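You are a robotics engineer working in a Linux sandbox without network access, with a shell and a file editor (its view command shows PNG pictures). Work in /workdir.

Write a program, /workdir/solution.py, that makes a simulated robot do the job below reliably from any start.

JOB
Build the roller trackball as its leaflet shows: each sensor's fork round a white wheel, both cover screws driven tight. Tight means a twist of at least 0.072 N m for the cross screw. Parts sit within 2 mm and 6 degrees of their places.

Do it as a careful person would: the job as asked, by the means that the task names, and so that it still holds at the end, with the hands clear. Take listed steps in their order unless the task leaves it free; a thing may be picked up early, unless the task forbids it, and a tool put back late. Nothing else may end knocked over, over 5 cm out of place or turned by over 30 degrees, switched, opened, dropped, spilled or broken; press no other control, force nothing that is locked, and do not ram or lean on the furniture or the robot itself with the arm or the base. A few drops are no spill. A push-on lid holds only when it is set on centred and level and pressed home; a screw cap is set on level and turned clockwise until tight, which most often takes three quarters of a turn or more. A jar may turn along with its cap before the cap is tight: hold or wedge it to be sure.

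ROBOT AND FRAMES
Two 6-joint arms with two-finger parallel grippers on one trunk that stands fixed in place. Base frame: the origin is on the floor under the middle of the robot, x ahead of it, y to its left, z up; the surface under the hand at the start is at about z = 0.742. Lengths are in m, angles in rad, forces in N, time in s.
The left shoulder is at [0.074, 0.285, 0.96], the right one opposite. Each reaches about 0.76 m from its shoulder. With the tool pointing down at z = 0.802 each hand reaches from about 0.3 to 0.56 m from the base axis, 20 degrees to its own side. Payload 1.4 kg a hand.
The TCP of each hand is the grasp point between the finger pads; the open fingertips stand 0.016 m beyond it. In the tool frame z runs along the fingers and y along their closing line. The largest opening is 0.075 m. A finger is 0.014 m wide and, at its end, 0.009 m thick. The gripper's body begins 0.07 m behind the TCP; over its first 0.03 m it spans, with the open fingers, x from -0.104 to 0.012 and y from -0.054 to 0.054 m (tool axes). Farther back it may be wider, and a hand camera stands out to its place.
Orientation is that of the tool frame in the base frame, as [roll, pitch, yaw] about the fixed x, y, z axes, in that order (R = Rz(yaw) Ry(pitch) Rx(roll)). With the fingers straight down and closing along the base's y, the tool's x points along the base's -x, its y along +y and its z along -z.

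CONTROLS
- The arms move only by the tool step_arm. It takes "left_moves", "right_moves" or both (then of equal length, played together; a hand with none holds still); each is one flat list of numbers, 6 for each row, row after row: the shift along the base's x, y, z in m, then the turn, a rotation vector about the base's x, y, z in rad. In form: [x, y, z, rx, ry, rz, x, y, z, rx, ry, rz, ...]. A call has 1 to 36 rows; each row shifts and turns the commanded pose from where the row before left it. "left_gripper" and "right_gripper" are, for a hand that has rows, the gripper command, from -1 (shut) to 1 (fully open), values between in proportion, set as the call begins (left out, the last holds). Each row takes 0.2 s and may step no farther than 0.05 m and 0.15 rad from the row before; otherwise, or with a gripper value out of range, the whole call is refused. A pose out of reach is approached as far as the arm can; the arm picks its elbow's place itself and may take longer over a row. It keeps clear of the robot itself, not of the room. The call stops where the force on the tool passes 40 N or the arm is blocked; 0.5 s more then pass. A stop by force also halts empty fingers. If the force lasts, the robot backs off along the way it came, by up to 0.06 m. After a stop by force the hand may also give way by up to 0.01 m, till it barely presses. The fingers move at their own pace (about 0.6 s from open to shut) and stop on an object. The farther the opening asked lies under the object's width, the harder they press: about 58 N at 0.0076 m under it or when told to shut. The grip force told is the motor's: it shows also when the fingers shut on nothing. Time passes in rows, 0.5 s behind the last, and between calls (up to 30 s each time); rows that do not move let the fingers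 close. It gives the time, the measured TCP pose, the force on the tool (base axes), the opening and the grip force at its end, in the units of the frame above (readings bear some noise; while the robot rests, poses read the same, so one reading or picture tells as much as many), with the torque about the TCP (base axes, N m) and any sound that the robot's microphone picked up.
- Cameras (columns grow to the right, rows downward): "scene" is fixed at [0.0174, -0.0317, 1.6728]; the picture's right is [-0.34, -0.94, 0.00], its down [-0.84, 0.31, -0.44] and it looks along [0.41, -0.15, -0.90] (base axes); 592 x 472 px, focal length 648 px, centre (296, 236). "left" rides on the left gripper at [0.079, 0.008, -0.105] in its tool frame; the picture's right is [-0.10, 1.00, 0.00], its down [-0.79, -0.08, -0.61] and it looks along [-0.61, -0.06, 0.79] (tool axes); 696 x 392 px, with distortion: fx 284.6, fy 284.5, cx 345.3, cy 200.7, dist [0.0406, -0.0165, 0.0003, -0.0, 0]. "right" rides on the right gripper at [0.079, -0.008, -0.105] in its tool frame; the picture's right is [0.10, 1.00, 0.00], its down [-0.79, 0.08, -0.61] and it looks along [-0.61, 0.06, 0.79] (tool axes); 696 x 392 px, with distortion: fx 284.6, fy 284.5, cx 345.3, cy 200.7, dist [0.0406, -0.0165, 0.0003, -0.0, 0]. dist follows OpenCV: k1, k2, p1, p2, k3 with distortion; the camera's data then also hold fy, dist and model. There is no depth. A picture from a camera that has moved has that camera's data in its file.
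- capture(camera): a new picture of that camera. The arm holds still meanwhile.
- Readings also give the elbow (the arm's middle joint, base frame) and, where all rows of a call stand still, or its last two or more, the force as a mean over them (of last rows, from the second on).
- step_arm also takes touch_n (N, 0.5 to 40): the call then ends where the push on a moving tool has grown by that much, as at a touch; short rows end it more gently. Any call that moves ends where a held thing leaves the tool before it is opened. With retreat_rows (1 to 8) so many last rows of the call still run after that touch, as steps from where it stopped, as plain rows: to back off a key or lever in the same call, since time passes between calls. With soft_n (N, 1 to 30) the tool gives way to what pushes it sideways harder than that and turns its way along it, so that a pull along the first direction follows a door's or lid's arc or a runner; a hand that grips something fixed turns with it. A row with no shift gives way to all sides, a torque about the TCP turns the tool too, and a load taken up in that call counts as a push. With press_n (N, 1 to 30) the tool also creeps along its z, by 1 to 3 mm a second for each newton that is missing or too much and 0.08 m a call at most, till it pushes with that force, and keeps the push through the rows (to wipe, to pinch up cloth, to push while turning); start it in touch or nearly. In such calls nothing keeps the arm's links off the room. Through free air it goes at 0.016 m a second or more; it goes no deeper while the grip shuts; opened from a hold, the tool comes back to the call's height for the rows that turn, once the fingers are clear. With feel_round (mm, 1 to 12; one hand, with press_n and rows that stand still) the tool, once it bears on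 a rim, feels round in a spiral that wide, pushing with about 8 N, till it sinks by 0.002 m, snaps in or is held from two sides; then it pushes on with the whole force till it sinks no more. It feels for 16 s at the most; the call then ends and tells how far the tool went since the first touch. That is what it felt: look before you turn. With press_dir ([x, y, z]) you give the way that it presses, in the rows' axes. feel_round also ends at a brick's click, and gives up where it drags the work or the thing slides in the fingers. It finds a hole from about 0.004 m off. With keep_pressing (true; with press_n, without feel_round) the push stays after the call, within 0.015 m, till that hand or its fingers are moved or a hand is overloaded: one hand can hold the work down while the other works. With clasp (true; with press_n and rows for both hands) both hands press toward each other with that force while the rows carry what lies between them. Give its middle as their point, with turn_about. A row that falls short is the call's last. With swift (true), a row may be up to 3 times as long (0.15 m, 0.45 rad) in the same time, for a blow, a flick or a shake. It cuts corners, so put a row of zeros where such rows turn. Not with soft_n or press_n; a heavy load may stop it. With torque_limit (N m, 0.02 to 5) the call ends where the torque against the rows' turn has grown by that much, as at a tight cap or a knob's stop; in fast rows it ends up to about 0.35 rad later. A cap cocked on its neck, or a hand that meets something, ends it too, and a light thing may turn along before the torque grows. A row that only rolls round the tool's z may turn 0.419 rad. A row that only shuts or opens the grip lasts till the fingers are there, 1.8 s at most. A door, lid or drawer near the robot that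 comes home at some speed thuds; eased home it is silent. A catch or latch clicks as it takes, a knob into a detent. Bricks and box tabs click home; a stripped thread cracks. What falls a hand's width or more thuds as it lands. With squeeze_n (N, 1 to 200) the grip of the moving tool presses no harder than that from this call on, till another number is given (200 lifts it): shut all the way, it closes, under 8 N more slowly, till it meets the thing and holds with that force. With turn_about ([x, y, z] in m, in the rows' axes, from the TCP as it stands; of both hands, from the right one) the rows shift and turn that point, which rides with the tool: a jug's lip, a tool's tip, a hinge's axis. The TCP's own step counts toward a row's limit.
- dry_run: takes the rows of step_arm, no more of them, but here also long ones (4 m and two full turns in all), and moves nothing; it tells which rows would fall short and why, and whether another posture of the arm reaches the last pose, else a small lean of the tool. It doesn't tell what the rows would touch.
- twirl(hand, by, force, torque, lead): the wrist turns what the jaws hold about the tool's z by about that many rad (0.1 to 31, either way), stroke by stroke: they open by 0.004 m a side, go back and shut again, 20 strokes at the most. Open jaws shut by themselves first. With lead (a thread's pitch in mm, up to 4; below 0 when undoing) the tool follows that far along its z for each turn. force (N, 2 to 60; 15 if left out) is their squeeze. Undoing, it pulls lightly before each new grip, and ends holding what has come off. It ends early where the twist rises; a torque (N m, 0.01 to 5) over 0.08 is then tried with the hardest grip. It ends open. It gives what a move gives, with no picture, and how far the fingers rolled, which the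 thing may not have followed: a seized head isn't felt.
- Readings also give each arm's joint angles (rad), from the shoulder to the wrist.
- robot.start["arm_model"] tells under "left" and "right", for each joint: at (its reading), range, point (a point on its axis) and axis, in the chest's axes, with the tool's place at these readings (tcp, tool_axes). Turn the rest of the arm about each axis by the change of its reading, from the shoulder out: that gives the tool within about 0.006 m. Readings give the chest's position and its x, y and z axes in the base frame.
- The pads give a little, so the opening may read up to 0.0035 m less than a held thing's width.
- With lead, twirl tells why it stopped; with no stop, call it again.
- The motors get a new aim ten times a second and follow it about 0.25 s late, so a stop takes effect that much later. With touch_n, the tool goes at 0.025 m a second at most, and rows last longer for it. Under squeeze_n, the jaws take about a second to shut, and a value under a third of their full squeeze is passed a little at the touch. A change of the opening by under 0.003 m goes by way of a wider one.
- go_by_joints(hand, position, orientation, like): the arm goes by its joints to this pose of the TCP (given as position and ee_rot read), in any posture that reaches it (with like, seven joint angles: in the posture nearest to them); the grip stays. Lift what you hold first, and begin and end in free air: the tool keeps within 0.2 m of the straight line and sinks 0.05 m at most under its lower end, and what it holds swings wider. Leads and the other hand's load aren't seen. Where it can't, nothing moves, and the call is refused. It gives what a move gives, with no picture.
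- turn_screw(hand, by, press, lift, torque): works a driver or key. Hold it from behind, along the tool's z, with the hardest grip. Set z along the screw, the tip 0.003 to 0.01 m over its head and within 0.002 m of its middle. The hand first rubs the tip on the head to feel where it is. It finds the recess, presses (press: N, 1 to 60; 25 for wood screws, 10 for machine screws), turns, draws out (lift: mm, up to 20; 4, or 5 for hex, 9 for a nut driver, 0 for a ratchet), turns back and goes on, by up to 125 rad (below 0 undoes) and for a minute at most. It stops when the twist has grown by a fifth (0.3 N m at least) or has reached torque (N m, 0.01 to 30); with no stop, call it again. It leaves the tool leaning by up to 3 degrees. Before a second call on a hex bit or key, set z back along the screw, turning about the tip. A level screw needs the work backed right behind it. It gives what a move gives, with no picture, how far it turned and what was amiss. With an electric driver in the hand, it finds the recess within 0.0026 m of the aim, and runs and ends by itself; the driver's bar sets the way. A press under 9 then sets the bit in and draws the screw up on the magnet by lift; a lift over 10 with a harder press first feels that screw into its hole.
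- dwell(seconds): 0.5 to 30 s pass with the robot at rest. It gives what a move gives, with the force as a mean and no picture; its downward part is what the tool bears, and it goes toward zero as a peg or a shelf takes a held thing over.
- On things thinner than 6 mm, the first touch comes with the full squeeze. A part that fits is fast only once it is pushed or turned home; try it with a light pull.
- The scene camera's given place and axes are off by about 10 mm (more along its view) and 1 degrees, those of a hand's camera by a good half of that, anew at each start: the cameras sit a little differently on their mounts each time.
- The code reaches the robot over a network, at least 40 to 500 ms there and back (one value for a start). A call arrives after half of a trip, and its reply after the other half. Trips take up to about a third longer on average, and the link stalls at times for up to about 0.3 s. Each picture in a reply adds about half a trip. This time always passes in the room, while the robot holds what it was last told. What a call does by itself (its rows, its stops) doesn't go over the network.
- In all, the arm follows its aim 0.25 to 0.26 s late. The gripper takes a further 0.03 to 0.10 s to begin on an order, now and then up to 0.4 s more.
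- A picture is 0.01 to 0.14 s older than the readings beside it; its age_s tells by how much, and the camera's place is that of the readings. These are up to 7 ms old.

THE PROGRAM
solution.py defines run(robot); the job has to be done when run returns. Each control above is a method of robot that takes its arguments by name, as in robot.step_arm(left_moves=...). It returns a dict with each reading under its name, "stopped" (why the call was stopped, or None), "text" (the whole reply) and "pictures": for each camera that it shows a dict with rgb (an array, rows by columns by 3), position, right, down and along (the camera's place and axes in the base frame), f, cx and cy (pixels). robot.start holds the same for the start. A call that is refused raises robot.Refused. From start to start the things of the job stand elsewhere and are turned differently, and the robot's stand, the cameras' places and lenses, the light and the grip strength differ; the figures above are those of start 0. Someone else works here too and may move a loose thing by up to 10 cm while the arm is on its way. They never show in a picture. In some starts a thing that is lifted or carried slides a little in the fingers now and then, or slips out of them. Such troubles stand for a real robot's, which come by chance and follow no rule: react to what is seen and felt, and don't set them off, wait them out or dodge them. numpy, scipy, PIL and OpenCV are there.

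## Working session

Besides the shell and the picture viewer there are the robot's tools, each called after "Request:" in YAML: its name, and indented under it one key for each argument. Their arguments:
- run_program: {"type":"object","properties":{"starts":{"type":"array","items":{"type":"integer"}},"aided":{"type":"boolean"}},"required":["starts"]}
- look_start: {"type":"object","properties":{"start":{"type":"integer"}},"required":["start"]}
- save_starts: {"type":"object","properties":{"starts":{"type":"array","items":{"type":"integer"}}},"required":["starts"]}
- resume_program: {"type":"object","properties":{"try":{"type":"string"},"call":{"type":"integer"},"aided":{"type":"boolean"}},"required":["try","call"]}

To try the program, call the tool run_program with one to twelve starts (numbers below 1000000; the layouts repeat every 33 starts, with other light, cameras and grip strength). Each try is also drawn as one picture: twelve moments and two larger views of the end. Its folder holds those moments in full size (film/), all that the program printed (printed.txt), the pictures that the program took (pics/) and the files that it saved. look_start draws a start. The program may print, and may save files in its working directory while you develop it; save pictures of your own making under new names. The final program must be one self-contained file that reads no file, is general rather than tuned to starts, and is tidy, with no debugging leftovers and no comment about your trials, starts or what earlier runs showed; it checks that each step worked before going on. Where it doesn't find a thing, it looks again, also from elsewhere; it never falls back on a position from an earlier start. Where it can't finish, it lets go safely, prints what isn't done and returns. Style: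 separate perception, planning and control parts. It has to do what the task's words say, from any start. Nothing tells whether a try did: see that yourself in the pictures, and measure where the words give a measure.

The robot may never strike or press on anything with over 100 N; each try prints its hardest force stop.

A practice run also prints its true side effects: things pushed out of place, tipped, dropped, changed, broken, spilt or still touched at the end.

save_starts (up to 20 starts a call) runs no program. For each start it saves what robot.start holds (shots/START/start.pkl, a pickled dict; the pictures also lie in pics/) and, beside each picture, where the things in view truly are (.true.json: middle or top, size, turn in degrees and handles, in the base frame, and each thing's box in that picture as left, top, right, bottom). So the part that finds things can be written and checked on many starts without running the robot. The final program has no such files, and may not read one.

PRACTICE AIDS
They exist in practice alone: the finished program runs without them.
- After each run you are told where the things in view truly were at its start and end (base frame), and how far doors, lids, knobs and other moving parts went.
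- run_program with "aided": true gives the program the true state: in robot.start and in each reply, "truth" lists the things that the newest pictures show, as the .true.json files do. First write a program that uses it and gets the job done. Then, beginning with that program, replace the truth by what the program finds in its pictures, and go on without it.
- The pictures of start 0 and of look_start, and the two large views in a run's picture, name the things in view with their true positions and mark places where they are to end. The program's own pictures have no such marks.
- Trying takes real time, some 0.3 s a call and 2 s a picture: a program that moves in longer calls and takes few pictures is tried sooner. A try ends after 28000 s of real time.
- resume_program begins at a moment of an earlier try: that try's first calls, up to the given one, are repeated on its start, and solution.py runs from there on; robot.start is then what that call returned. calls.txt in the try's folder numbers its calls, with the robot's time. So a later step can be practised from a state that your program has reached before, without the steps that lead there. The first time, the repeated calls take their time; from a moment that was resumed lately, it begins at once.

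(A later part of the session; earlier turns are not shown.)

```bash
cd /workdir; cat src/e_world.py; cat dev/harness.py dev/views.py
```

```text
class Thing:
    """A thing's shape and its pose, in the base frame or on the thing or hand that carries it."""

    seat, grip, confirmed, tight = None, None, False, False

    def __init__(self, name, shape, frame=None, carrier=None):
        self.name, self.shape, self.carrier = name, shape, carrier
        self.lost, self.frame = frame is None, np.eye(4) if frame is None else frame

    def where(self):
        return self.frame if self.carrier is None else self.carrier.where() @ self.frame

    def root(self):
        """The thing on the table, or the hand, that bears this one."""
        return self.carrier.root() if isinstance(self.carrier, Thing) else self.carrier or self

    def hand_over(self, carrier):
        """Changes the carrier and keeps the place."""
        self.frame = self.where() if carrier is None else inverse(carrier.where()) @ self.where()
        self.carrier = carrier

    def lose(self):
        """Notes that the place is only where the thing was last."""
        self.hand_over(None)
        self.lost = True

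    def hold(self, hand, grip, place):
        """Takes the thing as gripped at a place; the jaws centre and square what they close on."""
        offset = step_of(inverse(hand.where()) @ place @ grip.frame) * [1, 0, 1, 0, 1, self.shape in (COVER, HOUSING)]
        self.carrier, self.frame, self.grip = hand, nudge(offset) @ inverse(grip.frame), grip
        self.seat, self.confirmed = None, False

    def correct(self, step):
        self.frame = self.frame @ nudge(step)


class Hand:
    """Where a hand truly is: its joint readings, their errors, and its camera's true mount."""

    # A joint's error has a lasting part, a part that grows with its angle, and a passing part.
    LASTING = np.array([20, 30, 30, 50, 50, 60]) * 1e-3
    GROWING = np.array([25, 30, 30, 30, 30, 20]) * 1e-3
    PASSING = np.array([4, 6, 6, 6, 5, 5]) * 1e-3
    USUAL = np.array([0.5, 0.5, 1.6, 1.0, 1.57, 0.0])
    lost = False

    def __init__(self, name, start):
        self.name = name
        self.chain = Chain(start["arm_model"][name], np.array(start["chest position"]))
        self.errors = np.zeros(18)
        self.note(start)
        self.last_seen = self.read
        data = start["pictures"][name]
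        axes = Rotation.from_matrix(np.array([data["right"], data["down"], data["along"]]).T).as_matrix()
        self.mount = inverse(self.chain.tool_at(self.read)) @ pose(data["position"], axes)
        self.mount_spread, self.first_picture = None, Picture(data)
        self.gain = np.ones(3)

    def note(self, reply):
        tool = pose(reply[self.name + "_position"], Rotation.from_euler("xyz", reply[self.name + "_ee_rot"]).as_matrix())
        self.read, self.opening = self.chain.solve(tool), reply[self.name + "_width"]

    def true_of(self, read):
        return read + self.errors[:6] + self.errors[6:12] * (read - self.USUAL) + self.errors[12:]

    def read_of(self, joints):
        return (joints - self.errors[:6] - self.errors[12:] + self.errors[6:12] * self.USUAL) / (1 + self.errors[6:12])

    def joints(self):
        return self.true_of(self.read)

    def where(self):
        return self.chain.tool_at(self.joints())

    def shape(self):
        return jaws(round(self.opening / MM * 2) / 2)

    def correct(self, step):
        self.errors += step

    def sensitivity(self, read, frame):
        """How a frame that moves with the hand changes, in its own axes, with each of the errors."""
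        joints = self.true_of(read)
        moving = adjoint(inverse(frame) @ pose(self.chain.tool_at(joints)[:3, 3])) @ self.chain.jacobian(joints)
        return np.hstack([moving, moving * (read - self.USUAL), moving])

    def calibrate(self, picture):
        """Works out the camera's mount from how it sees the fingers."""
        guess, spread, starts = inverse(self.mount), self.mount_spread, [(0, 3)]
        if spread is None:
            spread = adjoint(self.mount) @ np.diag(np.square([4e-3, 4e-3, 10e-3, 0.01, 0.01, 0.01])) @ adjoint(self.mount).T
            starts = [(depth, 30) for depth in range(-18, 19, 6)]
        fit = max((refit(picture, self.shape(), guess, spread, (), -guess[:3, 2], reach, shift(z=depth * MM) @ guess)
                   for depth, reach in starts), key=lambda fit: fit.share)
        if fit.share > 0.52:
            self.mount = inverse(fit.frame)
            self.mount_spread = np.linalg.inv(np.linalg.inv(spread) + 0.5 * fit.information)


class View:
    """A picture together with the hand that took it and the readings of that moment."""

    def __init__(self, hand, picture):
        self.hand, self.picture = hand, picture
        self.read, self.jaws, self.seen = hand.read, hand.shape(), set()

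    def open(self):
        return open_pixels(self)

    def tints(self):
        return tints_of(self)

    def joints(self):
        return self.hand.true_of(self.read)

    def camera(self):
        return self.hand.chain.tool_at(self.joints()) @ self.hand.mount

    def takes_in(self, points):
        """Which of some rows of points, in the camera's frame, lie in the picture and not behind the hand's own fingers."""
        pixels = self.picture.project(points).astype(np.float32)
        return (cv2.remap(self.open, pixels, None, cv2.INTER_NEAREST) > 0) & (points[..., 2] > 0.02)

    def shows(self, points):
        return self.takes_in(apply(inverse(self.camera()), points)[None])[0]


class World:
    """What the program believes: a Kalman filter over the arms' errors and the things on the table and in the hands."""

    LYING = np.array([0, 0, 0.2 * MM, 0.1 * DEG, 0.1 * DEG, 0])
    LEANING = np.array([0, 0, 5 * MM, 6 * DEG, 6 * DEG, 0])

    def __init__(self, start):
        self.hands = {name: Hand(name, start) for name in HANDS}
        self.things = {}
        self.slots = {}
        self.covariance = np.zeros((0, 0))
        for hand in self.hands.values():
            self.enrol(hand, np.r_[Hand.LASTING, Hand.GROWING, Hand.PASSING])

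    def enrol(self, owner, spread):
        """Starts afresh the filter's estimate of a hand or a thing, from deviations or a covariance."""
        if owner not in self.slots:
            self.slots[owner] = np.arange(len(spread)) + len(self.covariance)
            self.covariance = np.pad(self.covariance, (0, len(spread)))
        slot = self.slots[owner]
        self.covariance[slot], self.covariance[:, slot] = 0, 0
        self.covariance[np.ix_(slot, slot)] = spread if np.ndim(spread) == 2 else np.diag(np.square(spread))

    def present(self):
        """The things whose places are known."""
        return [thing for thing in self.things.values() if not thing.lost and not thing.root().lost]

    def floor_for(self, thing, place):
        """About how high the table, or what lies on it, would bear a thing at a place."""
        eye, across = np.r_[place[:2], TABLE + 1], np.linspace(-0.4, 0.4, 5) * np.ptp(thing.shape.corners, axis=0).max()
        rays = unit(np.array([(x, y, -1) for x in across for y in across]))
        depths = [other.shape.cast(apply(inverse(other.where()), eye), rays @ other.where()[:3, :3])[0]
                  for other in self.present() if other.carrier is None and other.shape in LARGE and other is not thing]
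        return eye[2] - np.percentile(np.min([np.ones(len(rays)), *depths], 0), 35)

    def other(self, hand):
        return next(other for other in self.hands.values() if other is not hand)

    def set_down(self, thing, slack=5 * MM, level=True):
        """Takes a thing as lying about where it is believed to be, level on the table or in some way on other things."""
        thing.hand_over(None)
        thing.lost = False
        spread = np.hypot(self.LYING if level else self.LEANING, [slack, slack, 0, 0, 0, slack * 10])
        self.enrol(thing, in_own_axes(thing.frame, spread))
        if thing.shape is DRIVER:
            self.loosen(thing, [0, 0, 1.5 * MM, 0, 2 * DEG, 0])
        if thing.shape is BALL:
            self.loosen(thing, [0, 0, 3 * MM, 0, 0, 0])

    def loosen(self, thing, spread):
        slot = self.slots[thing]
        self.covariance[slot, slot] += np.square(spread)

    def turn_over(self, thing, angle):
        """Turns the frame of a thing on the table about its upright axis, and its uncertainty with it."""
        slot, back = self.slots[thing], adjoint(turn(z=-angle))
        thing.frame = thing.frame @ turn(z=angle)
        self.covariance[slot] = back @ self.covariance[slot]
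        self.covariance[:, slot] = self.covariance[:, slot] @ back.T

    def age(self, view):
        """The passing part of an arm's errors fades as the arm moves on."""
        hand, slot = view.hand, self.slots[view.hand][12:]
        keep = np.exp(-np.abs(view.read - hand.last_seen).max() / 0.7 - 0.015)
        hand.last_seen = view.read
        hand.errors[12:] *= keep
        self.covariance[slot] *= keep
        self.covariance[:, slot] *= keep
        self.covariance[slot, slot] += (1 - keep ** 2) * Hand.PASSING ** 2

    def bodies(self, view, without=None):
        """Everything that may hide an edge, in the camera's frame."""
        back = inverse(view.camera())
        bodies = [(thing.shape, back @ thing.where()) for thing in self.present() if without is None or thing.name != without.name]
        other = self.other(view.hand)
        return bodies + [(other.shape(), back @ other.where()), (view.jaws, inverse(view.hand.mount))]

    def sensitivity(self, view, thing):
        """How the thing's pose in the picture changes with each entry of the filter."""
        matrix = np.zeros((6, len(self.covariance)))
        if thing in self.slots:
            matrix[:, self.slots[thing]] = np.eye(6)
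        if isinstance(thing.carrier, Hand):
            matrix[:, self.slots[thing.carrier]] = thing.carrier.sensitivity(thing.carrier.read, thing.where())
        matrix[:, self.slots[view.hand]] -= view.hand.sensitivity(view.read, thing.where())
        return matrix

    def doubt(self, view, thing):
        """The covariance of a thing's pose in a picture, in the thing's own frame."""
        matrix = self.sensitivity(view, thing)
        return matrix @ self.covariance @ matrix.T + np.diag(np.square([0.1 * MM] * 3 + [0.05 * DEG] * 3))

    def match(self, view, thing, spread, start=None, reach=3):
        """Fits a thing's shape to a picture, from where it is believed to be or from a pose near it; no belief changes."""
        back = inverse(view.camera())
        guess = back @ thing.where()
        if start is None:
            doubt = np.sqrt(np.diag(spread)[:3].max()) if np.ndim(spread) == 2 else max(spread[:3])
            reach = int(np.clip(2.5 * doubt * view.picture.focal[0] / np.linalg.norm(guess[:3, 3]), 3, 16))
        return refit(view.picture, thing.shape, guess, spread, self.bodies(view, thing), back[:3, 2], reach, start)

    def observe(self, view, thing, start=None, least=0.45, plenty=np.inf):
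        """Updates the filter from a thing if the picture shows the least share of its edges, or plenty of them."""
        matrix, spread = self.sensitivity(view, thing), self.doubt(view, thing)
        fit = self.match(view, thing, spread, start, 0)
        if fit.share < (least if fit.count < plenty else 0.25) or fit.count < 15:
            return None
        precision = np.linalg.inv(spread)
        gain = self.covariance @ matrix.T @ precision
        change = gain @ step_of(inverse(thing.where()) @ view.camera() @ fit.frame)
        self.covariance -= gain @ (spread - np.linalg.inv(precision + fit.information)) @ gain.T
        for owner, slot in self.slots.items():
            if not isinstance(getattr(owner, "carrier", None), Thing):
                owner.correct(change[slot])
        view.seen.add(thing)
        return fit

    def cross_check(self, view, thing):
        """Finds, from the side, how far a held thing is from the camera of the hand that holds it."""
        guess, doubt = inverse(view.camera()) @ thing.where(), self.doubt(view, thing)
        sight = unit((inverse(thing.frame) @ thing.carrier.mount)[:3, 3])
        depths = (0, -2, 2, -4, 4) if sight @ doubt[:3, :3] @ sight > MM ** 2 else (0,)
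        fit = max((self.match(view, thing, doubt, guess @ pose(sight * depth * MM)) for depth in depths), key=lambda fit: fit.count)
        return self.observe(view, thing, fit.frame, 0.33)

    def inspect(self, view, thing, spread, least=0.33):
        """Updates a thing's pose on its carrier; returns its fit if the picture shows it."""
        fit = self.match(view, thing, spread)
        if fit.share < least or fit.count < 10:
            return None
        thing.frame = inverse(thing.carrier.where()) @ view.camera() @ fit.frame
        return fit


"""Dev wrapper: logs replies and fits, checkpoints each step, resumes from a checkpoint."""
import sys,pickle,time,traceback,io,numpy as np,os,cv2
def dump(g,obj,f):
    shapes={id(v):k for k,v in g.items() if isinstance(v,g['Shape'])}
    class P(pickle.Pickler):
        def persistent_id(s,o):
            if isinstance(o,g['Shape']) and id(o) in shapes: return 'g:'+shapes[id(o)]
            if isinstance(o,type) and g.get(o.__name__) is o and o.__module__==g['Shape'].__module__: return 'g:'+o.__name__
            if isinstance(o,Tap): return 'robot'
            if isinstance(o,(g['View'],g['Picture'])): return 'none'
    P(f,protocol=4).dump(obj)
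def load(g,f,robot=None):
    class U(pickle.Unpickler):
        def persistent_load(s,k): return robot if k=='robot' else None if k=='none' else g[k[2:]]
    job=U(f).load()
    if hasattr(job,'survey'):
        st=pickle.load(open('/workdir/shots/0/start.pkl','rb'))
        for n,h in job.world.hands.items(): h.first_picture=g['Picture'](st['pictures'][n])
    if hasattr(job,'survey') and not hasattr(job,'surveys'):   # a checkpoint from before run 038
        job.surveys=1;S=job.survey;C=g['CHART']
        S.wall=C.places((0,np.median(S.bare[slice(*C.cells([(0.3,0),(0.5,0)])[0])].argmax(1))))[1]
        if 'driver' in job.things: job.things['screwdriver']=job.things.pop('driver');job.things['screwdriver'].name='screwdriver'
        for t in job.things.values():
            t.lost=getattr(t,'lost',False)
            if t.carrier is job.things.get('housing'): t.seat=t.frame
    if hasattr(job,'survey'):
        for t in [*job.things.values()]:
            if t.grip is not None and not hasattr(t.grip,'short'): t.grip.play=t.grip.short=0
        if getattr(job,'driver_grip',None) is not None: job.driver_grip.play=job.driver_grip.short=0
    if hasattr(job,'survey') and not hasattr(job.survey,'margins'): job.survey.margins=np.ones(job.survey.bare.shape)
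    if hasattr(job,'survey'): job.robot=robot;job.planner.barred=getattr(job.planner,'barred',[])
    return job
class Tap:
    def __init__(s,robot,calls=0): s.robot=robot;s.start=robot.start;s.Refused=robot.Refused;s.calls=calls;s.log=[];s.pics=0;s.t=0;s.t0=time.time();s.limit=4800
    def __getattr__(s,n):
        def f(**k):
            if time.time()-s.t0>s.limit: raise RuntimeError('dev time limit')
            r=getattr(s.robot,n)(**k);s.calls+=1;s.t=r.get('time',s.t)
            kept=r
            if n=='capture':
                s.pics+=1;os.makedirs('cap',exist_ok=True);kept=dict(r,pictures={})
                for cam,p in r['pictures'].items():
                    f=os.path.abspath(f'cap/{s.calls}.png');cv2.imwrite(f,p['rgb'][...,::-1]);kept['pictures'][cam]=dict(p,rgb=f'cap/{s.calls}.png')
            s.log.append((s.calls,n,k,kept))
            if n=='dry_run':
                if 'fall short' in r['text']: say(f"  #{s.calls} DRY "+r['text'][:r['text'].find('row')]+r['text'][r['text'].find('('):][:70])
            elif any('out of reach' in x for x in r): say(f"#{s.calls} SHORT",[r[x] for x in r if 'out of reach' in x])
            elif n not in('capture','step_arm') or r.get('stopped'): say(f"#{s.calls} {n}: {r.get('stopped')} "+str({a:b for a,b in r.items() if not a.startswith(('left_','right_','chest')) and a not in('text','pictures','stopped','truth')})[:500])
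            return r
        return f
OUT=[]
def say(*a): OUT.append(' '.join(map(str,a)));open('trace.txt','a').write(OUT[-1]+'\n')
def watch(g,tap,fits):
    np.set_printoptions(precision=1,suppress=True,linewidth=200);MM=1e-3;DEG=np.pi/180
    def six(v): return '['+' '.join(f'{x:.1f}' for x in v/np.array([MM]*3+[DEG]*3))+']'
    g['six']=six;g['say']=say
    shown=[]
    def pr(*a):
        say(f'!! #{tap.calls}',*a);shown.append(1);len(shown)<7 and print(f'#{tap.calls}',' '.join(map(str,a))[:130])
        if sys.exc_info()[0]: say('   in '+' > '.join(f.name for f in traceback.extract_tb(sys.exc_info()[2])[1:] if f.name not in('f','<lambda>')))
    g['print']=pr
    W=g['World'];A=g['Arm'];H=g['Handler']
    def wrap(C,n,after,before=None):
        o=getattr(C,n);o=getattr(o,'orig',o)
        def f(*a,**k):
            b=before(*a,**k) if before else None
            try: r=o(*a,**k)
            except Exception:
                if n in('check_held','check_seats'): after(None,b,*a,**k)
                raise
            after(r,b,*a,**k);return r
        f.orig=o;setattr(C,n,f)
    last={};recent=[]
    def m(r,b,s,view,thing,spread,start=None,reach=3):
        recent.append(r);back=g['inverse'](view.camera());last.update(fit=r,guess=back@thing.where(),bodies=s.bodies(view,thing),up=back[:3,2],spread=spread)
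    wrap(W,'match',m)
    def note(kind):
        def f(r,b,s,view,thing,*a,**k):
            F=last['fit'];c=getattr(view,'call',0)
            say(f"  #{c} {kind} {thing.name} {'ok' if r else 'FAIL'} {F.share:.2f} n{F.count:.0f} {six(g['step_of'](g['inverse'](last['guess'])@F.frame))}")
            keep(view,thing,F.frame)
        return f
    def keep(view,thing,frame):
            fits.append(dict(call=getattr(view,'call',0),name=thing.name,shape=thing.shape,frame=frame,guess=last['guess'],spread=last['spread'],up=last['up'],bodies=[(x if x.materials[0]!='finger' else ('jaws',float(np.abs(x.pieces[0][0][:,1]).min()*2+.1)),y) for x,y in last['bodies']],gain=view.hand.gain,hand=view.hand.name))
    def side(r,b,s,view,thing):
        d=g['step_of'](g['inverse'](b[1])@g['inverse'](s.things['housing'].where())@thing.where())
        say(f"  #{view.call} SIDE {thing.name} {'ok' if r else 'FAIL'} in tool {six(g['step_of'](b[2]@thing.frame@g['inverse'](b[0])@g['inverse'](b[2])))} vs housing {six(d)}")
    wrap(W,'cross_check',side,lambda s,view,thing:(thing.frame,g['inverse'](s.things['housing'].where())@thing.where(),g['spot'](0,0,-11)))
    def seats(r,b,s,arms,parts):
        n=2*len(arms)*len(parts);say('  seats '+' '.join(p.name for p in parts)+': '+' | '.join(f'{x.share:.2f} n{x.count:.0f}' for x in recent[-n:]))
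    wrap(H,'check_seats',seats)
    wrap(W,'observe',note('obs'));wrap(W,'inspect',note('ins'))
    def held(r,b,s,view,thing,*a,**k):
        d=g['step_of'](b[1]@thing.frame@g['inverse'](b[0])@g['inverse'](b[1]));say(f"  #{view.call} held {thing.name} "+' | '.join(f'{x.share:.2f} n{x.count:.0f}' for x in (recent[-2:] if thing.shape is not g['SCREW'] else [max(recent[-21:],key=lambda f:f.count)]))+(f' -> {six(d)}' if np.abs(d).max()>1e-9 else ''));keep(view,thing,g['inverse'](view.camera())@thing.where())
    wrap(H,'check_held',held,lambda s,view,thing,*a,**k:(thing.frame,g['spot'](0,0,-11)))
    wrap(A,'view',lambda r,b,s:setattr(r,'call',tap.calls))
    def fo(r,b,s,path,push=0.,opening=None):
        e=g['gap_between'](s.chain.tool_at(path[-1]),s.hand.where());say(f"  #{tap.calls} {s.name[0]} move{len(path)}{' push' if push else ''} err {six(e)} at {s.hand.where()[:3,3]/MM}")
    wrap(A,'follow',fo)
    wrap(A,'set_jaws',lambda r,b,s,o,**k:say(f"  #{tap.calls} jaws {o} -> {s.hand.opening/MM:.1f} {tap.log[-1][3].get(s.name+'_finger_force')}N"))
    def rel(s,arm,thing,carrier): 
        if carrier is not None: say(f"  release {thing.name} at {six(g['step_of'](g['inverse'](carrier.where())@thing.where()))}")
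    wrap(H,'release',lambda *a,**k:0,rel)
    wrap(H,'take',lambda *a,**k:0,lambda s,hand,thing,grip,*a,**k:say(f"  take {thing.name} {hand.name} tool z {(thing.where()@grip.frame)[:3,2].round(2).tolist()} x {(thing.where()@grip.frame)[:3,0].round(2).tolist()}"))
    S=g['Screwing']
    def st(r,b,s):
        L=[x for x in tap.log if x[0]>b[0]];T=[t for t in L[-1][3].get('truth',[]) if 'screw' in t['name'] and 'driver' not in t['name']]
        say(f"  #{tap.calls} STROKE {r} aimed {b[1]/MM} "+' '.join(sent[b[2]:])+f" head {s.screw.frame[:3,3]/MM} open {s.arm.hand.opening/MM:.1f} "+str([(t['centre'][2],t['yaw']) for t in T]))
        cur.clear()
    sent=[];cur=[]
    wrap(S,'stroke',st,lambda s:(cur.append(s),(tap.calls,s.offset(),len(sent)))[1])
    wrap(A,'send',lambda r,b,s,c,**k:sent.append(f"{(c[-1][5]-s.hand.read[5])*1e3:.0f}"+str(cur[0].offset()/MM).replace('  ',' ')) if cur else 0)
    wrap(g['Survey'],'identify',lambda r,b,s,views,thing,place,*a:say(f'  #{views[-1].call} identify {place/MM} {thing.name} x{len(views)} '+' | '.join(f'{m:.2f} {"L" if l else "-"} e{f.share:.2f} '+six(g['step_of'](views[-1].camera()@f.frame)) for m,l,f in r[:2])))
def run(g,robot,resume=None,stop=99,extra=None,skip=()):
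    t0=time.time();fits=[];first=0;i=-1;name=''
    if resume:
        calls=int(os.path.basename(resume).split('_')[2][:-4]);first=int(os.path.basename(resume).split('_')[1])
        tap=Tap(robot,calls);job=load(g,open(resume,'rb'),tap);job.survey.views=[]
    else: tap=Tap(robot);job=g['Job'](tap)
    watch(g,tap,fits)
    try:
        for i,(name,step) in enumerate(job.steps()):
            if i<first or i in skip: continue
            with open(f'ck_{i}_{tap.calls}.pkl','wb') as f: dump(g,job,f)
            if i>=stop: break
            say(f'== {i} {name} (call {tap.calls}, t {tap.t:.0f}, real {time.time()-t0:.0f})')
            if not job.attempt(name,step):
                with open('stuck.pkl','wb') as f: dump(g,job,f)
                job.give_up();raise RuntimeError('gave up')
        else:
            with open(f'ck_{max(i+1,first)}_{tap.calls}.pkl','wb') as f: dump(g,job,f)
        if extra: exec(open(extra).read(),dict(g,job=job,tap=tap))
        print(f'reached the end: {tap.calls} calls, {tap.pics} pictures, t {tap.t:.0f}, real {time.time()-t0:.0f}')
    except Exception as e:
        say(traceback.format_exc());print('FAILED in',i,name,repr(e)[:200],'call',tap.calls)
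    finally:
        with open('end.pkl','wb') as f: dump(g,job,f)
        with open('fits.pkl','wb') as f: dump(g,fits,f)
        pickle.dump(([{k:v for k,v in tap.start.items()}],tap.log),open('log.pkl','wb'))
"""Rebuild a View of a past run: v=view_at(run,call) with a job loaded from the nearest checkpoint"""
import sys;sys.path.insert(0,'/workdir/dev')
from lib import *
import harness,re
_L={}
def logof(run):
    if run not in _L:
        _L.clear();_L[run]=pickle.load(open(f'/workdir/runs/{run}/log.pkl','rb'))[1]
    return _L[run]
def loadjob(run,name): return harness.load(globals(),open(f'/workdir/runs/{run}/{name}','rb'))
def cks(run): return sorted((int(os.path.basename(f).split('_')[2][:-4]),os.path.basename(f)) for f in glob.glob(f'/workdir/runs/{run}/ck_*.pkl'))
def view_at(run,call,job):
    L=logof(run)
    last=[r for c,n,k,r in L if c<=call and 'right_position' in r][-1]
    for h in job.world.hands.values(): h.note(last)
    r=[r for c,n,k,r in L if c==call][0];(name,d),=r['pictures'].items()
    hand=job.world.hands[name];d=dict(d,rgb=cv2.imread(f'/workdir/runs/{run}/'+d['rgb'])[...,::-1])
    v=View(hand,Picture(d,hand.gain));v.call=call;v.truth=r.get('truth',[]);return v
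PAL=np.array([(0,0,0),(200,200,200),(60,60,60),(255,255,255),(255,80,0),(0,200,0),(0,0,255),(0,200,255)],np.uint8)
def crop(im,px,r=60): 
    px=np.clip(np.rint(px).astype(int),0,[695,391]);return cv2.copyMakeBorder(im,r,r,r,r,0)[px[1]:px[1]+2*r,px[0]:px[0]+2*r]
def rgb8(v): return (255*np.clip(v.picture.rgb[...,::-1],0,1)**.7).astype(np.uint8)
def sheet(ims,cols=6,out='/workdir/tmp/v.png'):
    ims=list(ims)
    while len(ims)%cols: ims.append(ims[0]*0)
    cv2.imwrite(out,np.vstack([np.hstack(ims[i:i+cols]) for i in range(0,len(ims),cols)]))
def idents(run):
    return [(int(l.split()[0][1:]),np.array([float(x) for x in re.search(r'\[(.*)\]',l).group(1).split()])*MM,float(l.split()[-2])) for l in open(f'/workdir/runs/{run}/trace.txt') if ' identify ' in l]
```

```bash
cd /workdir; for s in 146 150 163 145; do echo "== $s"; grep -n -A14 "take screw" runs/046_start$s/trace.txt | grep -v "obs housing\|obs cover\|obs screwdriver" | head -16 | cut -c1-150; done
```

```text
== 146
466:  take screw 2 right tool z [-0.0, -0.0, -1.0] x [-0.98, -0.22, 0.0]
467-  #316 r move14 err [-0.5 1.3 0.7 0.4 0.4 0.3] at [ 509.2 -185.6  812.5]
468-  #317 obs rest ok 0.85 n920 [1.3 1.6 0.1 0.2 -0.1 -0.0]
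469-  #318 r move9 err [7.0 0.8 4.8 0.3 -1.1 0.1] at [ 516.7 -186.1  781.6]
470-  #319 obs rest ok 0.88 n926 [0.0 -1.0 -0.4 -0.2 -0.0 0.1]
471-  #320 r move1 err [-0.6 0.2 2.1 0.0 0.2 0.0] at [ 509.2 -186.7  779. ]
472-  #321 r move1 err [0.3 0.4 0.5 0.0 -0.0 0.0] at [ 510.  -186.4  777.3]
473-  #322 r move1 err [0.9 -0.1 0.7 0.0 -0.3 -0.0] at [ 511.  -186.9  778. ]
474-  #323 r move1 err [-0.5 0.1 -0.6 0.1 0.1 0.0] at [ 509.1 -186.8  776.4]
475-  #324 r move1 err [1.5 0.4 1.2 0.1 -0.2 0.1] at [ 511.2 -186.5  777.6]
476-  #325 r move1 err [3.9 0.4 4.9 0.1 -0.7 -0.1] at [ 513.8 -186.4  781.5]
477-  #326 r move7 err [-3.0 -1.2 -3.9 -0.1 0.9 0.0] at [ 510.8 -187.7  812.6]
478-!! #326 put the screws in: the screw 2 is not where it was expected
479-   in fit_all > fit_one_of > take
480-  #328 r move11 err [0.2 -0.0 -2.2 -0.1 0.2 0.3] at [ 501.8 -181.4  818.9]
--
== 150
438:  take screw 2 right tool z [-0.0, -0.0, -1.0] x [-0.75, 0.66, 0.0]
439-  #301 l move19 err [-0.9 -1.0 1.1 -0.3 0.3 -0.0] at [249.1 419.  981.1]
440-  #303 r move28 err [-0.3 0.5 -1.2 -0.1 -0.1 0.2] at [495.3 -70.2 810.7]
441-  #304 obs rest ok 0.86 n547 [2.2 0.8 -2.1 -0.1 -0.2 -0.2]
442-  #305 r move9 err [-0.5 0.1 -0.7 0.3 0.1 -0.0] at [495.2 -70.6 776.2]
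443-  #306 obs rest ok 0.89 n475 [-0.2 -0.5 -0.1 -0.1 -0.0 -0.0]
444-  #307 r move1 err [-1.0 -0.1 -1.6 0.0 0.1 0.2] at [494.8 -71.  775.2]
445-  #308 r move1 err [0.5 0.1 -0.6 -0.1 -0.2 0.2] at [496.2 -70.8 776.3]
446-  #309 r move1 err [-1.0 -0.1 -1.5 0.1 0.3 0.1] at [494.7 -70.9 774.9]
447-  #310 r move1 err [1.2 0.9 1.9 0.1 -0.2 0.1] at [496.9 -69.9 778.8]
448-  #311 r move1 err [-4.8 -2.2 -4.8 -0.4 0.9 -0.1] at [490.9 -73.1 772.2]
449-  #312 r move7 err [0.1 0.3 0.5 0.1 -0.2 -0.0] at [491.1 -72.8 807.7]
450-!! #312 put the screws in: the screw 2 is not where it was expected
451-   in fit_all > fit_one_of > take
452-  #313 r move9 err [-0.0 -0.3 0.3 0.2 -0.2 0.1] at [ 429.1 -105.7  858. ]
--
== 163
547:  take screw 2 right tool z [-0.0, -0.0, -1.0] x [-0.92, -0.39, 0.0]
548-  #370 l move20 err [0.5 0.4 -0.2 -0.2 0.3 -0.1] at [250.5 420.4 979.8]
549-  #372 r move13 err [0.0 1.9 0.0 0.4 0.0 0.2] at [ 477.4 -124.4  812. ]
550-  #373 obs rest ok 0.93 n898 [0.3 0.8 -0.3 0.1 -0.0 -0.0]
551-  #374 r move9 err [-0.7 -0.1 -1.9 0.1 0.2 -0.1] at [ 476.7 -126.4  775.1]
552-  #375 obs rest ok 0.90 n644 [0.8 0.0 0.4 -0.1 -0.0 -0.1]
553-  #376 r move1 err [-0.7 0.3 -2.2 0.2 -0.1 -0.0] at [ 476.8 -125.9  774.7]
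554-  #377 r move1 err [0.4 1.0 1.1 0.1 -0.1 0.1] at [ 477.9 -125.2  778.1]
555-  #378 r move1 err [0.8 0.6 1.2 0.0 -0.2 0.1] at [ 478.5 -125.5  778.1]
556-  #379 r move1 err [1.1 0.3 0.8 0.1 -0.2 -0.1] at [ 478.4 -125.9  778. ]
557-  #380 r move1 err [-2.5 -1.8 -1.7 -0.3 0.5 -0.1] at [ 474.8 -128.   775.5]
558-  #381 r move7 err [0.6 0.2 1.0 -0.0 0.1 0.0] at [ 475.4 -127.8  811.5]
559-!! #381 put the screws in: the screw 2 is not where it was expected
560-   in fit_all > fit_one_of > take
561-  #382 r move8 err [1.5 0.6 0.3 0.2 -0.5 0.1] at [ 412.2 -154.   861.8]
--
== 145
520:  take screw 2 right tool z [-0.0, -0.0, -1.0] x [-0.85, -0.52, 0.0]
521-  #366 l move16 err [0.2 -0.2 -0.1 0.1 -0.1 -0.2] at [250.2 419.8 979.9]
522-  #368 r move15 err [-0.9 0.8 0.1 -0.0 0.2 -0.0] at [454.5 -71.5 811.8]
523-  #369 obs rest ok 0.89 n846 [0.2 0.9 -0.2 0.1 0.0 0.0]
524-  #370 r move9 err [0.1 1.0 -2.4 -0.2 0.0 0.2] at [455.5 -71.2 774.3]
525-  #371 obs rest ok 0.87 n614 [-0.5 -0.7 0.3 -0.1 -0.0 0.1]
526-  #372 r move1 err [1.5 1.1 0.9 0.2 -0.3 -0.0] at [457.  -71.  777.7]
527-  #373 r move1 err [-2.1 -1.2 -1.8 -0.3 0.4 0.1] at [453.4 -73.2 774.7]
528-  #374 r move1 err [-1.9 -1.2 -1.6 -0.2 0.3 -0.1] at [453.7 -73.1 774.8]
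529-  #375 r move1 err [-1.6 -1.0 -1.8 -0.2 0.3 0.0] at [453.8 -73.1 774.9]
530-  #376 r move1 err [3.3 2.4 2.7 0.4 -0.7 -0.2] at [459.  -69.6 779.1]
531-  #377 r move7 err [0.4 0.4 -2.2 -0.1 0.2 -0.0] at [459.4 -69.1 811.8]
532-!! #377 put the screws in: the screw 2 is not where it was expected
533-   in fit_all > fit_one_of > take
534-  #378 r move9 err [1.3 -0.1 -0.1 0.1 -0.2 0.0] at [ 400.1 -104.2  861.7]
--
```

```bash
cd /workdir; cat src/b_shapes.py; sed -n 1,120p src/h_plan.py
```

```text
COLOURS = {name: np.array(rgb, float) for name, rgb in dict(
    table=(.55, .65, .68), grey=(.33, .33, .35), white=(.85, .85, .82), green=(.1, .55, .22),
    black=(.06, .06, .06), finger=(.13, .13, .13), steel=(.62, .6, .56), seal=(.5, .08, .1),
    brass=(.8, .6, .15), blue=(.2, .4, .68), red=(.8, .08, .1), cream=(.92, .88, .78),
    ring=(.18, .18, .18), hollow=(.3, .36, .38), rubber=(.16, .14, .12), handle=(.15, .28, .62),
    zinc=(.3, .28, .26), chrome=(np.nan, np.nan, np.nan)).items()}


def cradle(floor, drop, material):
    """The pair of bearing seats that carries a roller along x."""
    side = [wall(7.95, 10.48, (-16.4, -12.0), floor, 18.95 - drop, (1.05, 1.3), material)]
    seat = [box((12.0, 16.4), (-7.95, 7.95), (floor, 10.3 - drop), material),
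            wall(16.57, 18.9, (-7.04, 7.04), floor, 14.6 - drop, (0.8, 1.2), material)]
    seat += placed(side, yaw=90) + [(points * [1, -1, 1], material) for points, _ in placed(side, yaw=90)]
    return seat + placed(seat, yaw=180)


def housing_pieces():
    pieces = [box((-55, 55), (-55, 55), (0, 6.1), "grey")]
    socket = []
    for yaw, inner, half in ((0, 8.42, 7.9), (90, 5.38, 10.94), (180, 8.42, 7.9), (270, 5.38, 10.94)):
        pieces += placed([box((50.3, 56), (-56, 56), (0, 21.7), "grey"),
                          box((50.3, 53), (-53, 53), (21.7, 25.4), "grey")], yaw=yaw)
        top = 11.06 if yaw == 270 else 17.0
        socket += placed([wall(inner, inner + 2.52, (-half, half), 6.1, top, (0.9, 0.9), "green")], yaw=yaw)
    for at in SCREW_HOLES:
        pieces += [rod([(6.1, 7), (41, 7)], "grey", at=at), rod([(40, 3.1), (41.02, 3.1)], "black", at=at, sides=12)]
    half = placed(cradle(6.1, 0, "white"), 0, 24) + placed(socket, 27, 41)
    return pieces + half + mirrored(half) + placed(cradle(6.1, 0, "white"), 16.97, -16.97, yaw=45)


def rest_pieces():
    pieces = [box((-112, 112), (-52, 52), (0, 5), "blue")]
    for x in REST_CRADLES:
        pieces += placed(cradle(5, 1.05, "blue"), x, -11.75, yaw=90)
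    return pieces + [rod([(5, 6), (12, 6)], "blue", at=at) for at in REST_POSTS]


def roller_pieces(drum):
    pieces = [rod([(-12.15, 5.8), (12.15, 5.8)], drum, 0)]
    for way in (1, -1):
        pieces += [rod([(way * 12.15, 7.1), (way * 16.1, 7.1)], "steel", 0),
                   rod([(way * 12.12, 6.6), (way * 16.13, 6.6)], "seal", 0),
                   rod([(way * 14.0, 3.5), (way * 16.16, 3.5)], "steel", 0, sides=12)]
    return pieces


def cover_pieces():
    holes = [rod([(22, 2.9), (23.12, 2.9)], "black", at=at, sides=12) for at in SCREW_HOLES]
    return holes + [box((-56, 56), (-56, 56), (0, 23.1), "cream"), rod([(23.1, 28.9), (31.2, 28.9)], "ring", sides=32),
                    rod([(23.1, 22.5), (31.22, 22.5)], "hollow", sides=32)]


def ball_pieces():
    return [rod([(25.2 * np.sin(a), 25.2 * np.cos(a)) for a in np.linspace(-1.45, 1.45, 15)], "red", sides=28)]


def finger_pieces(opening):
    """Both fingers in the tool's frame, at an opening in mm."""
    tip = [(3.44, 0.05, 15.05), (-6.09, 0.05, 14.87), (5.38, 2.35, 16.05), (-6.09, 2.35, 13.87),
           (-18.61, -0.05, -0.12), (-16.61, 3.35, -0.12)]
    knee = [(4.54, 2, -9.39), (4.24, 7.5, -9.39), (-27.1, 0.56, -9.39), (-19.1, 7.5, -9.39)]
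    root = [(5, 3, -50), (-64.28, 3.23, -50), (5.7, 23.2, -50.3), (-52.3, 20, -50.3), (4, 26, -60),
            (-52.3, 23, -60), (4, 6, -58), (-64.28, 6, -58)]
    return [((np.array(points) + [0, opening / 2, 0]) * [1, way, 1], "finger")
            for way in (1, -1) for points in (tip + knee, knee + root)]


@functools.lru_cache(maxsize=None)
def jaws(opening):
    """The fingers and the palm, at an opening in mm."""
    return Shape(finger_pieces(opening) + [box((-104, 12), (-54, 54), (-100, -60), "finger")], 2)


SCREW_HOLES = ((41.05, -41.05), (-41.05, 41.05))
REST_CRADLES = (-92.55, -41.24, 9.88)
REST_POSTS = ((56.3, -39.85), (98.3, -39.85))
COVER_FOOT = 21.7
BALL_HEIGHT = 37.7

HOUSING = Shape(housing_pieces())
REST = Shape(rest_pieces())
COVER = Shape(cover_pieces())
BALL = Shape(ball_pieces(), 3, 0.5)
CLOSED = Shape([box((-56, 56), (-56, 56), (0, COVER_FOOT), "grey")] + placed(cover_pieces(), z=COVER_FOOT)
               + placed(ball_pieces(), z=BALL_HEIGHT))
IDLER = Shape(roller_pieces("brass"), 1)
ENCODER = Shape(roller_pieces("steel") + [rod([(16.1, 2.2), (26, 2.2)], "steel", 0, sides=12),
                                          rod([(26, 10.15), (28, 10.15)], "white", 0, sides=24)], 1)
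SENSOR = Shape([box((-7.8, 7.8), (-4.7, 2.75), (0, 27.1), "black"), box((-7.8, 7.8), (2.75, 4.7), (0, 27.6), "green"),
                box((-7, 7), (-4.7, 2.75), (27.1, 27.8), "green"), box((2.4, 6.2), (-11, -4.7), (8, 16.5), "black"),
                box((-6.2, -2.4), (-11, -4.7), (8, 16.5), "black")], 1, 0.8)
SCREW = Shape([rod([(-4, 4.4), (-0.8, 4.4), (0, 3.9)], "zinc"), rod([(-20, 2.5), (-4, 2.5)], "zinc")], 0.8, 0.7)
DRIVER = Shape([rod([(102, 0.8), (97.9, 3.05), (86.2, 3.05)], "rubber", 0, sides=10),
                rod([(86.2, 3.05), (-0.7, 3.05)], "chrome", 0, sides=10),
                rod([(-0.7, 7.2), (-1.9, 11.2), (-6.9, 13.35), (-19.3, 11.9)], "handle", 0),
                rod([(-19.3, 11.9), (-24.7, 12.7)], "handle", 0),
                rod([(-24.7, 12.7), (-42, 15.9), (-56, 16.2), (-85.6, 16.3)], "rubber", 0),
                rod([(-85.6, 16.3), (-95, 15.9), (-100.2, 11), (-101.5, 8.6)], "handle", 0)], 2)


def spot(x, y, z, yaw=0.0):
    """A level pose from millimetres and degrees."""
    return flat(x * MM, y * MM, yaw * DEG, z * MM)


# Where the parts wait on the blue rest, and where they belong in the housing.
ROLLER_RESTS = [spot(x, -11.75, 17.2, 90) for x in REST_CRADLES]
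SCREW_RESTS = [spot(x, y, 25.5) for x, y in REST_POSTS]
BALL_REST = spot(78.3, 24.2, 32.6)
ENCODER_SEATS = [spot(0, 24, 17.8), spot(-24, 0, 17.8, -90)]
IDLER_SEAT = spot(16.97, -16.97, 17.8, 45)
SENSOR_SEATS = [spot(27, 41, 6.1), spot(-41, -27, 6.1, 90)]
BALL_SEAT = spot(0, 0, BALL_HEIGHT)
COVER_SEAT = spot(0, 0, COVER_FOOT)
SCREW_SEATS = [spot(*hole, 53) for hole in SCREW_HOLES]
DRIVER_TIP = np.array([102 * MM, 0, 0])


def resting(shape, matrix):
    """The pose of a shape that is turned in some way, with its middle over the origin and its lowest point level with it."""
    corners = shape.corners @ matrix[:3, :3].T
    return pose(-np.r_[(corners.min(0) + corners.max(0))[:2] / 2, corners[:, 2].min()], matrix[:3, :3])


# The ways in which the parts can lie, the usual way first: turns about x and y, and the range of yaws that differ.
RESTINGS = {shape: [(resting(shape, turn(x * DEG, y * DEG)), yaws) for x, y, yaws in turns] for shape, turns in {
    SENSOR: [(0, 0, 360), (-90, 0, 360), (90, 0, 360), (0, 90, 360), (0, -90, 360)], ENCODER: [(0, -4, 360)], IDLER: [(0, 0, 180)],
    SCREW: [(0, 83, 360)], BALL: [(0, 0, 1)], COVER: [(0, 0, 90), (10, 0, 360)]}.items()}
LYING_DRIVER = spot(0, 0, 14) @ turn(y=4 * DEG)

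LOADED_REST = Shape(rest_pieces() + [(apply(frame, points * MM) / MM, material) for shape, frame in zip(
    (ENCODER, ENCODER, IDLER), ROLLER_RESTS) for points, material in shape.pieces])


LARGE = (HOUSING, CLOSED, COVER, REST, LOADED_REST, DRIVER)
# ======================================================================================
# Planning
# ======================================================================================

class Trouble(Exception):
    """A step cannot go on as planned."""


class Barred(Trouble):
    """A move has been given up before it began."""


def tool_down(x, y, z, yaw=0.0, pitch=0.0):
    """A tool's pose with the fingers down; a pitch (degrees) swings them away from the camera's side."""
    return flat(x, y, yaw * DEG, z) @ turn(y=np.pi - pitch * DEG)


def lattice(xs, ys, zs, spacing):
    """Points on the faces of a box, no farther apart than a spacing (all in mm), the face at its greatest z first."""
    axes = [np.linspace(high, low, int(abs(high - low) / spacing) + 2) for low, high in (zs, ys, xs)]
    points = np.array(list(itertools.product(*axes)))[:, ::-1]
    return points[((points == points.min(0)) | (points == points.max(0))).any(1)] * MM


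@functools.lru_cache(maxsize=None)
def finger_skin(opening):
    """Points on the solid of the fingers, which is stepped and stouter than they look, at an opening in mm."""
    steps = [((-7, 6.5), 9.4, (8, 16), 3.5), ((-35, 6), 9.4, (4, 8), 3.5), ((-35, 6), 9.4, (-12, -4), 8),
             ((-55, 6), 18.2, (-20, -12.5), 7), ((-92, 6), 24.4, (-56, -33), 13)]
    return np.vstack([lattice(xs, (way * opening / 2, way * (opening / 2 + thickness)), zs, spacing)
                      for xs, thickness, zs, spacing in steps for way in (1, -1)])


@functools.lru_cache(maxsize=None)
def body_skins(name):
    """Points on a hand's body, its wrist and its camera, in the tool's frame."""
    return [lattice((-104, 12), (-54, 54), (-100, -62), 25), lattice((-100, 45), (-60, 60), (-135, -100), 40),
            lattice((-84, -4), (-40, 40), (-200, -135), 42), lattice((-94, 6), (-50, 50), (-270, -200), 75),
            lattice((54, 104), np.array([-25, 25]) + (8 if name == "left" else -8), (-130, -80), 26)]


def hand_skin(name, opening):
    return np.vstack([finger_skin(opening), *body_skins(name)])


@functools.lru_cache(maxsize=None)
def hand_solid(name, opening):
    return Shape([(points / MM, "finger") for points in (finger_skin(opening), *body_skins(name))], 100)


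@functools.lru_cache(maxsize=None)
def hand_hull(name):
    """The outermost points of a hand whose jaws are nearly shut."""
    return hand_skin(name, 10)[ConvexHull(hand_skin(name, 10)).vertices]


class Grip:
    """A way to hold a thing: the tool's pose in its frame, and its width between the pads.

    A grip with play only serves to shift a thing, which may be that much wider and may turn in the jaws.
    One that falls short has to let go of a part that much above its seat.
    """

    def __init__(self, frame, width, opening, cost=0.0, play=0.0, short=0.0):
        self.frame, self.width, self.opening, self.cost, self.play, self.short = frame, width, opening, cost, play, short


def pinch(point, depth, yaw, pitch, tilt=0.0):
    """The tool's pose that pinches a point (mm), with the fingertips reaching a depth below it."""
    along = 15 - (depth - 5 * abs(np.sin(pitch * DEG))) / np.cos(pitch * DEG)
    return spot(*point, yaw) @ turn(x=tilt * DEG) @ turn(y=np.pi - pitch * DEG) @ spot(1, 0, -along)


def scoop(lying, point, yaw, pitch):
    """The tool's pose that pinches a point (mm) of a thing that has fallen over; at no yaw, a pitch leans the hand toward its top."""
    place = apply(lying, np.multiply(point, MM))
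    tool = flat(*place[:2], np.arctan2(-lying[1, 2], -lying[0, 2]) + yaw * DEG, 0) @ turn(y=np.pi - pitch * DEG) @ spot(-2.5, 0, -13.5)
    return inverse(lying) @ shift(z=1.2 * MM - apply(tool, finger_skin(10))[:, 2].min()) @ tool


@functools.lru_cache(maxsize=None)
def grips_of(shape):
    """The grips from above on each kind of part."""
    pitches, round_about = (-10, 0, 10, 20, 30, 40), range(0, 360, 15)
    if shape in (ENCODER, IDLER):
        grips = [(pinch((0, 0, 0), 4.5, yaw, pitch, tilt), 11.6, 7, abs(tilt) / 40)
                 for yaw in (0, 180) for pitch in pitches for tilt in (-24, -12, 0, 12, 24)]
    elif shape is SENSOR:
        grips = [(pinch((0, 0, 27.9 - reach / 2), reach / 2, yaw, pitch), 16 if yaw % 180 else 9.6, 7, (11 - reach) / 5)
                 for yaw in range(0, 360, 90) for pitch in (-30, -20, *pitches) for reach in (7.5, 11)]
        grips += [(pinch((0, 0, 23.5), 4.4, yaw, pitch), 9.6, 16, 6, 9)
                  for yaw in np.arange(0, 360, 22.5) if yaw % 90 for pitch in range(-20, 50, 15)]
        for lying, _ in RESTINGS[shape][1:]:
            grips += [(scoop(lying, (0, 0, 26), 0, 40), 9.6 if abs(lying[2, 0]) > 0.5 else 16, 10, 0, 2)]
            grips += [(scoop(lying, (0, -3.15, 13.5), yaw, pitch), 28 if yaw % 180 else 16, 10, 0, 2)
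                      for yaw in range(0, 360, 90) for pitch in (-12, 5, 25)]
    elif shape is BALL:
        grips = [(pinch((0, 0, 0), 8, yaw, pitch), 50.4, 12, 0) for yaw in round_about for pitch in pitches]
    elif shape is COVER:
        grips = [(pinch((0, 0, 28.2), 3.0, yaw, pitch), 57.8, 10, 1 - np.cos(4 * yaw * DEG))
                 for yaw in round_about for pitch in pitches[:-1]]
    elif shape is SCREW:
        grips = [(pinch((0, 0, -2), 4, yaw, pitch), 9, 8, 0) for yaw in round_about for pitch in pitches]
        grips += [(scoop(RESTINGS[shape][0][0], (0, 0, -2), 0, 40), 9, 8, 0, 0, 7.5)]
        grips += [(scoop(RESTINGS[shape][0][0], (0, 0, -2), yaw, pitch), 9, 8, 0, 1) for yaw in (0, 180) for pitch in (-12, 5, 25)]
    elif shape is DRIVER:
        grips = [(pinch((-18, 0, 0), 7, 0, pitch), 26.5, 16, 0) for pitch in (-22, -15, -8, 0)]
        grips += [(pinch((-18, 0, 0), 7, yaw, pitch), 26.5, 16, 3, 1) for yaw in (0, 180) for pitch in (0, 15, 30)]
    else:
        grips = [(spot(0, 0, 0, side) @ pinch((53.15, along, 16), 6, yaw, pitch), 5.7, 8, abs(along) / 10)
                 for side in range(0, 360, 90) for along in (-8, 0, 8) for yaw in (90, 270) for pitch in pitches[:-1]]
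        grips += [(pinch((*hole, 34.5), 5.5, yaw, pitch), 14, 10, 1) for hole in SCREW_HOLES for yaw in (45, 225) for pitch in pitches[:-1]]
    grips = [Grip(frame, width * MM, (width + margin) * MM, cost, *np.multiply(more, MM)) for frame, width, margin, cost, *more in grips]
    return [grip for grip in grips
            if shape.gap(apply(grip.frame, finger_skin(round((grip.width + grip.play) / MM + 2))), 2 * MM).min() > 0.6 * MM]


# Held aslant like this, the screwdriver points at the wrist, which then stays in place while it turns the screwdriver.
DRIVING_GRIP = Grip(spot(-50, 0, 0) @ turn(y=np.pi / 2) @ turn(z=np.pi / 2) @ turn(y=-14.2 * DEG) @ spot(2, 0, 0), 30 * MM, 52 * MM)
```

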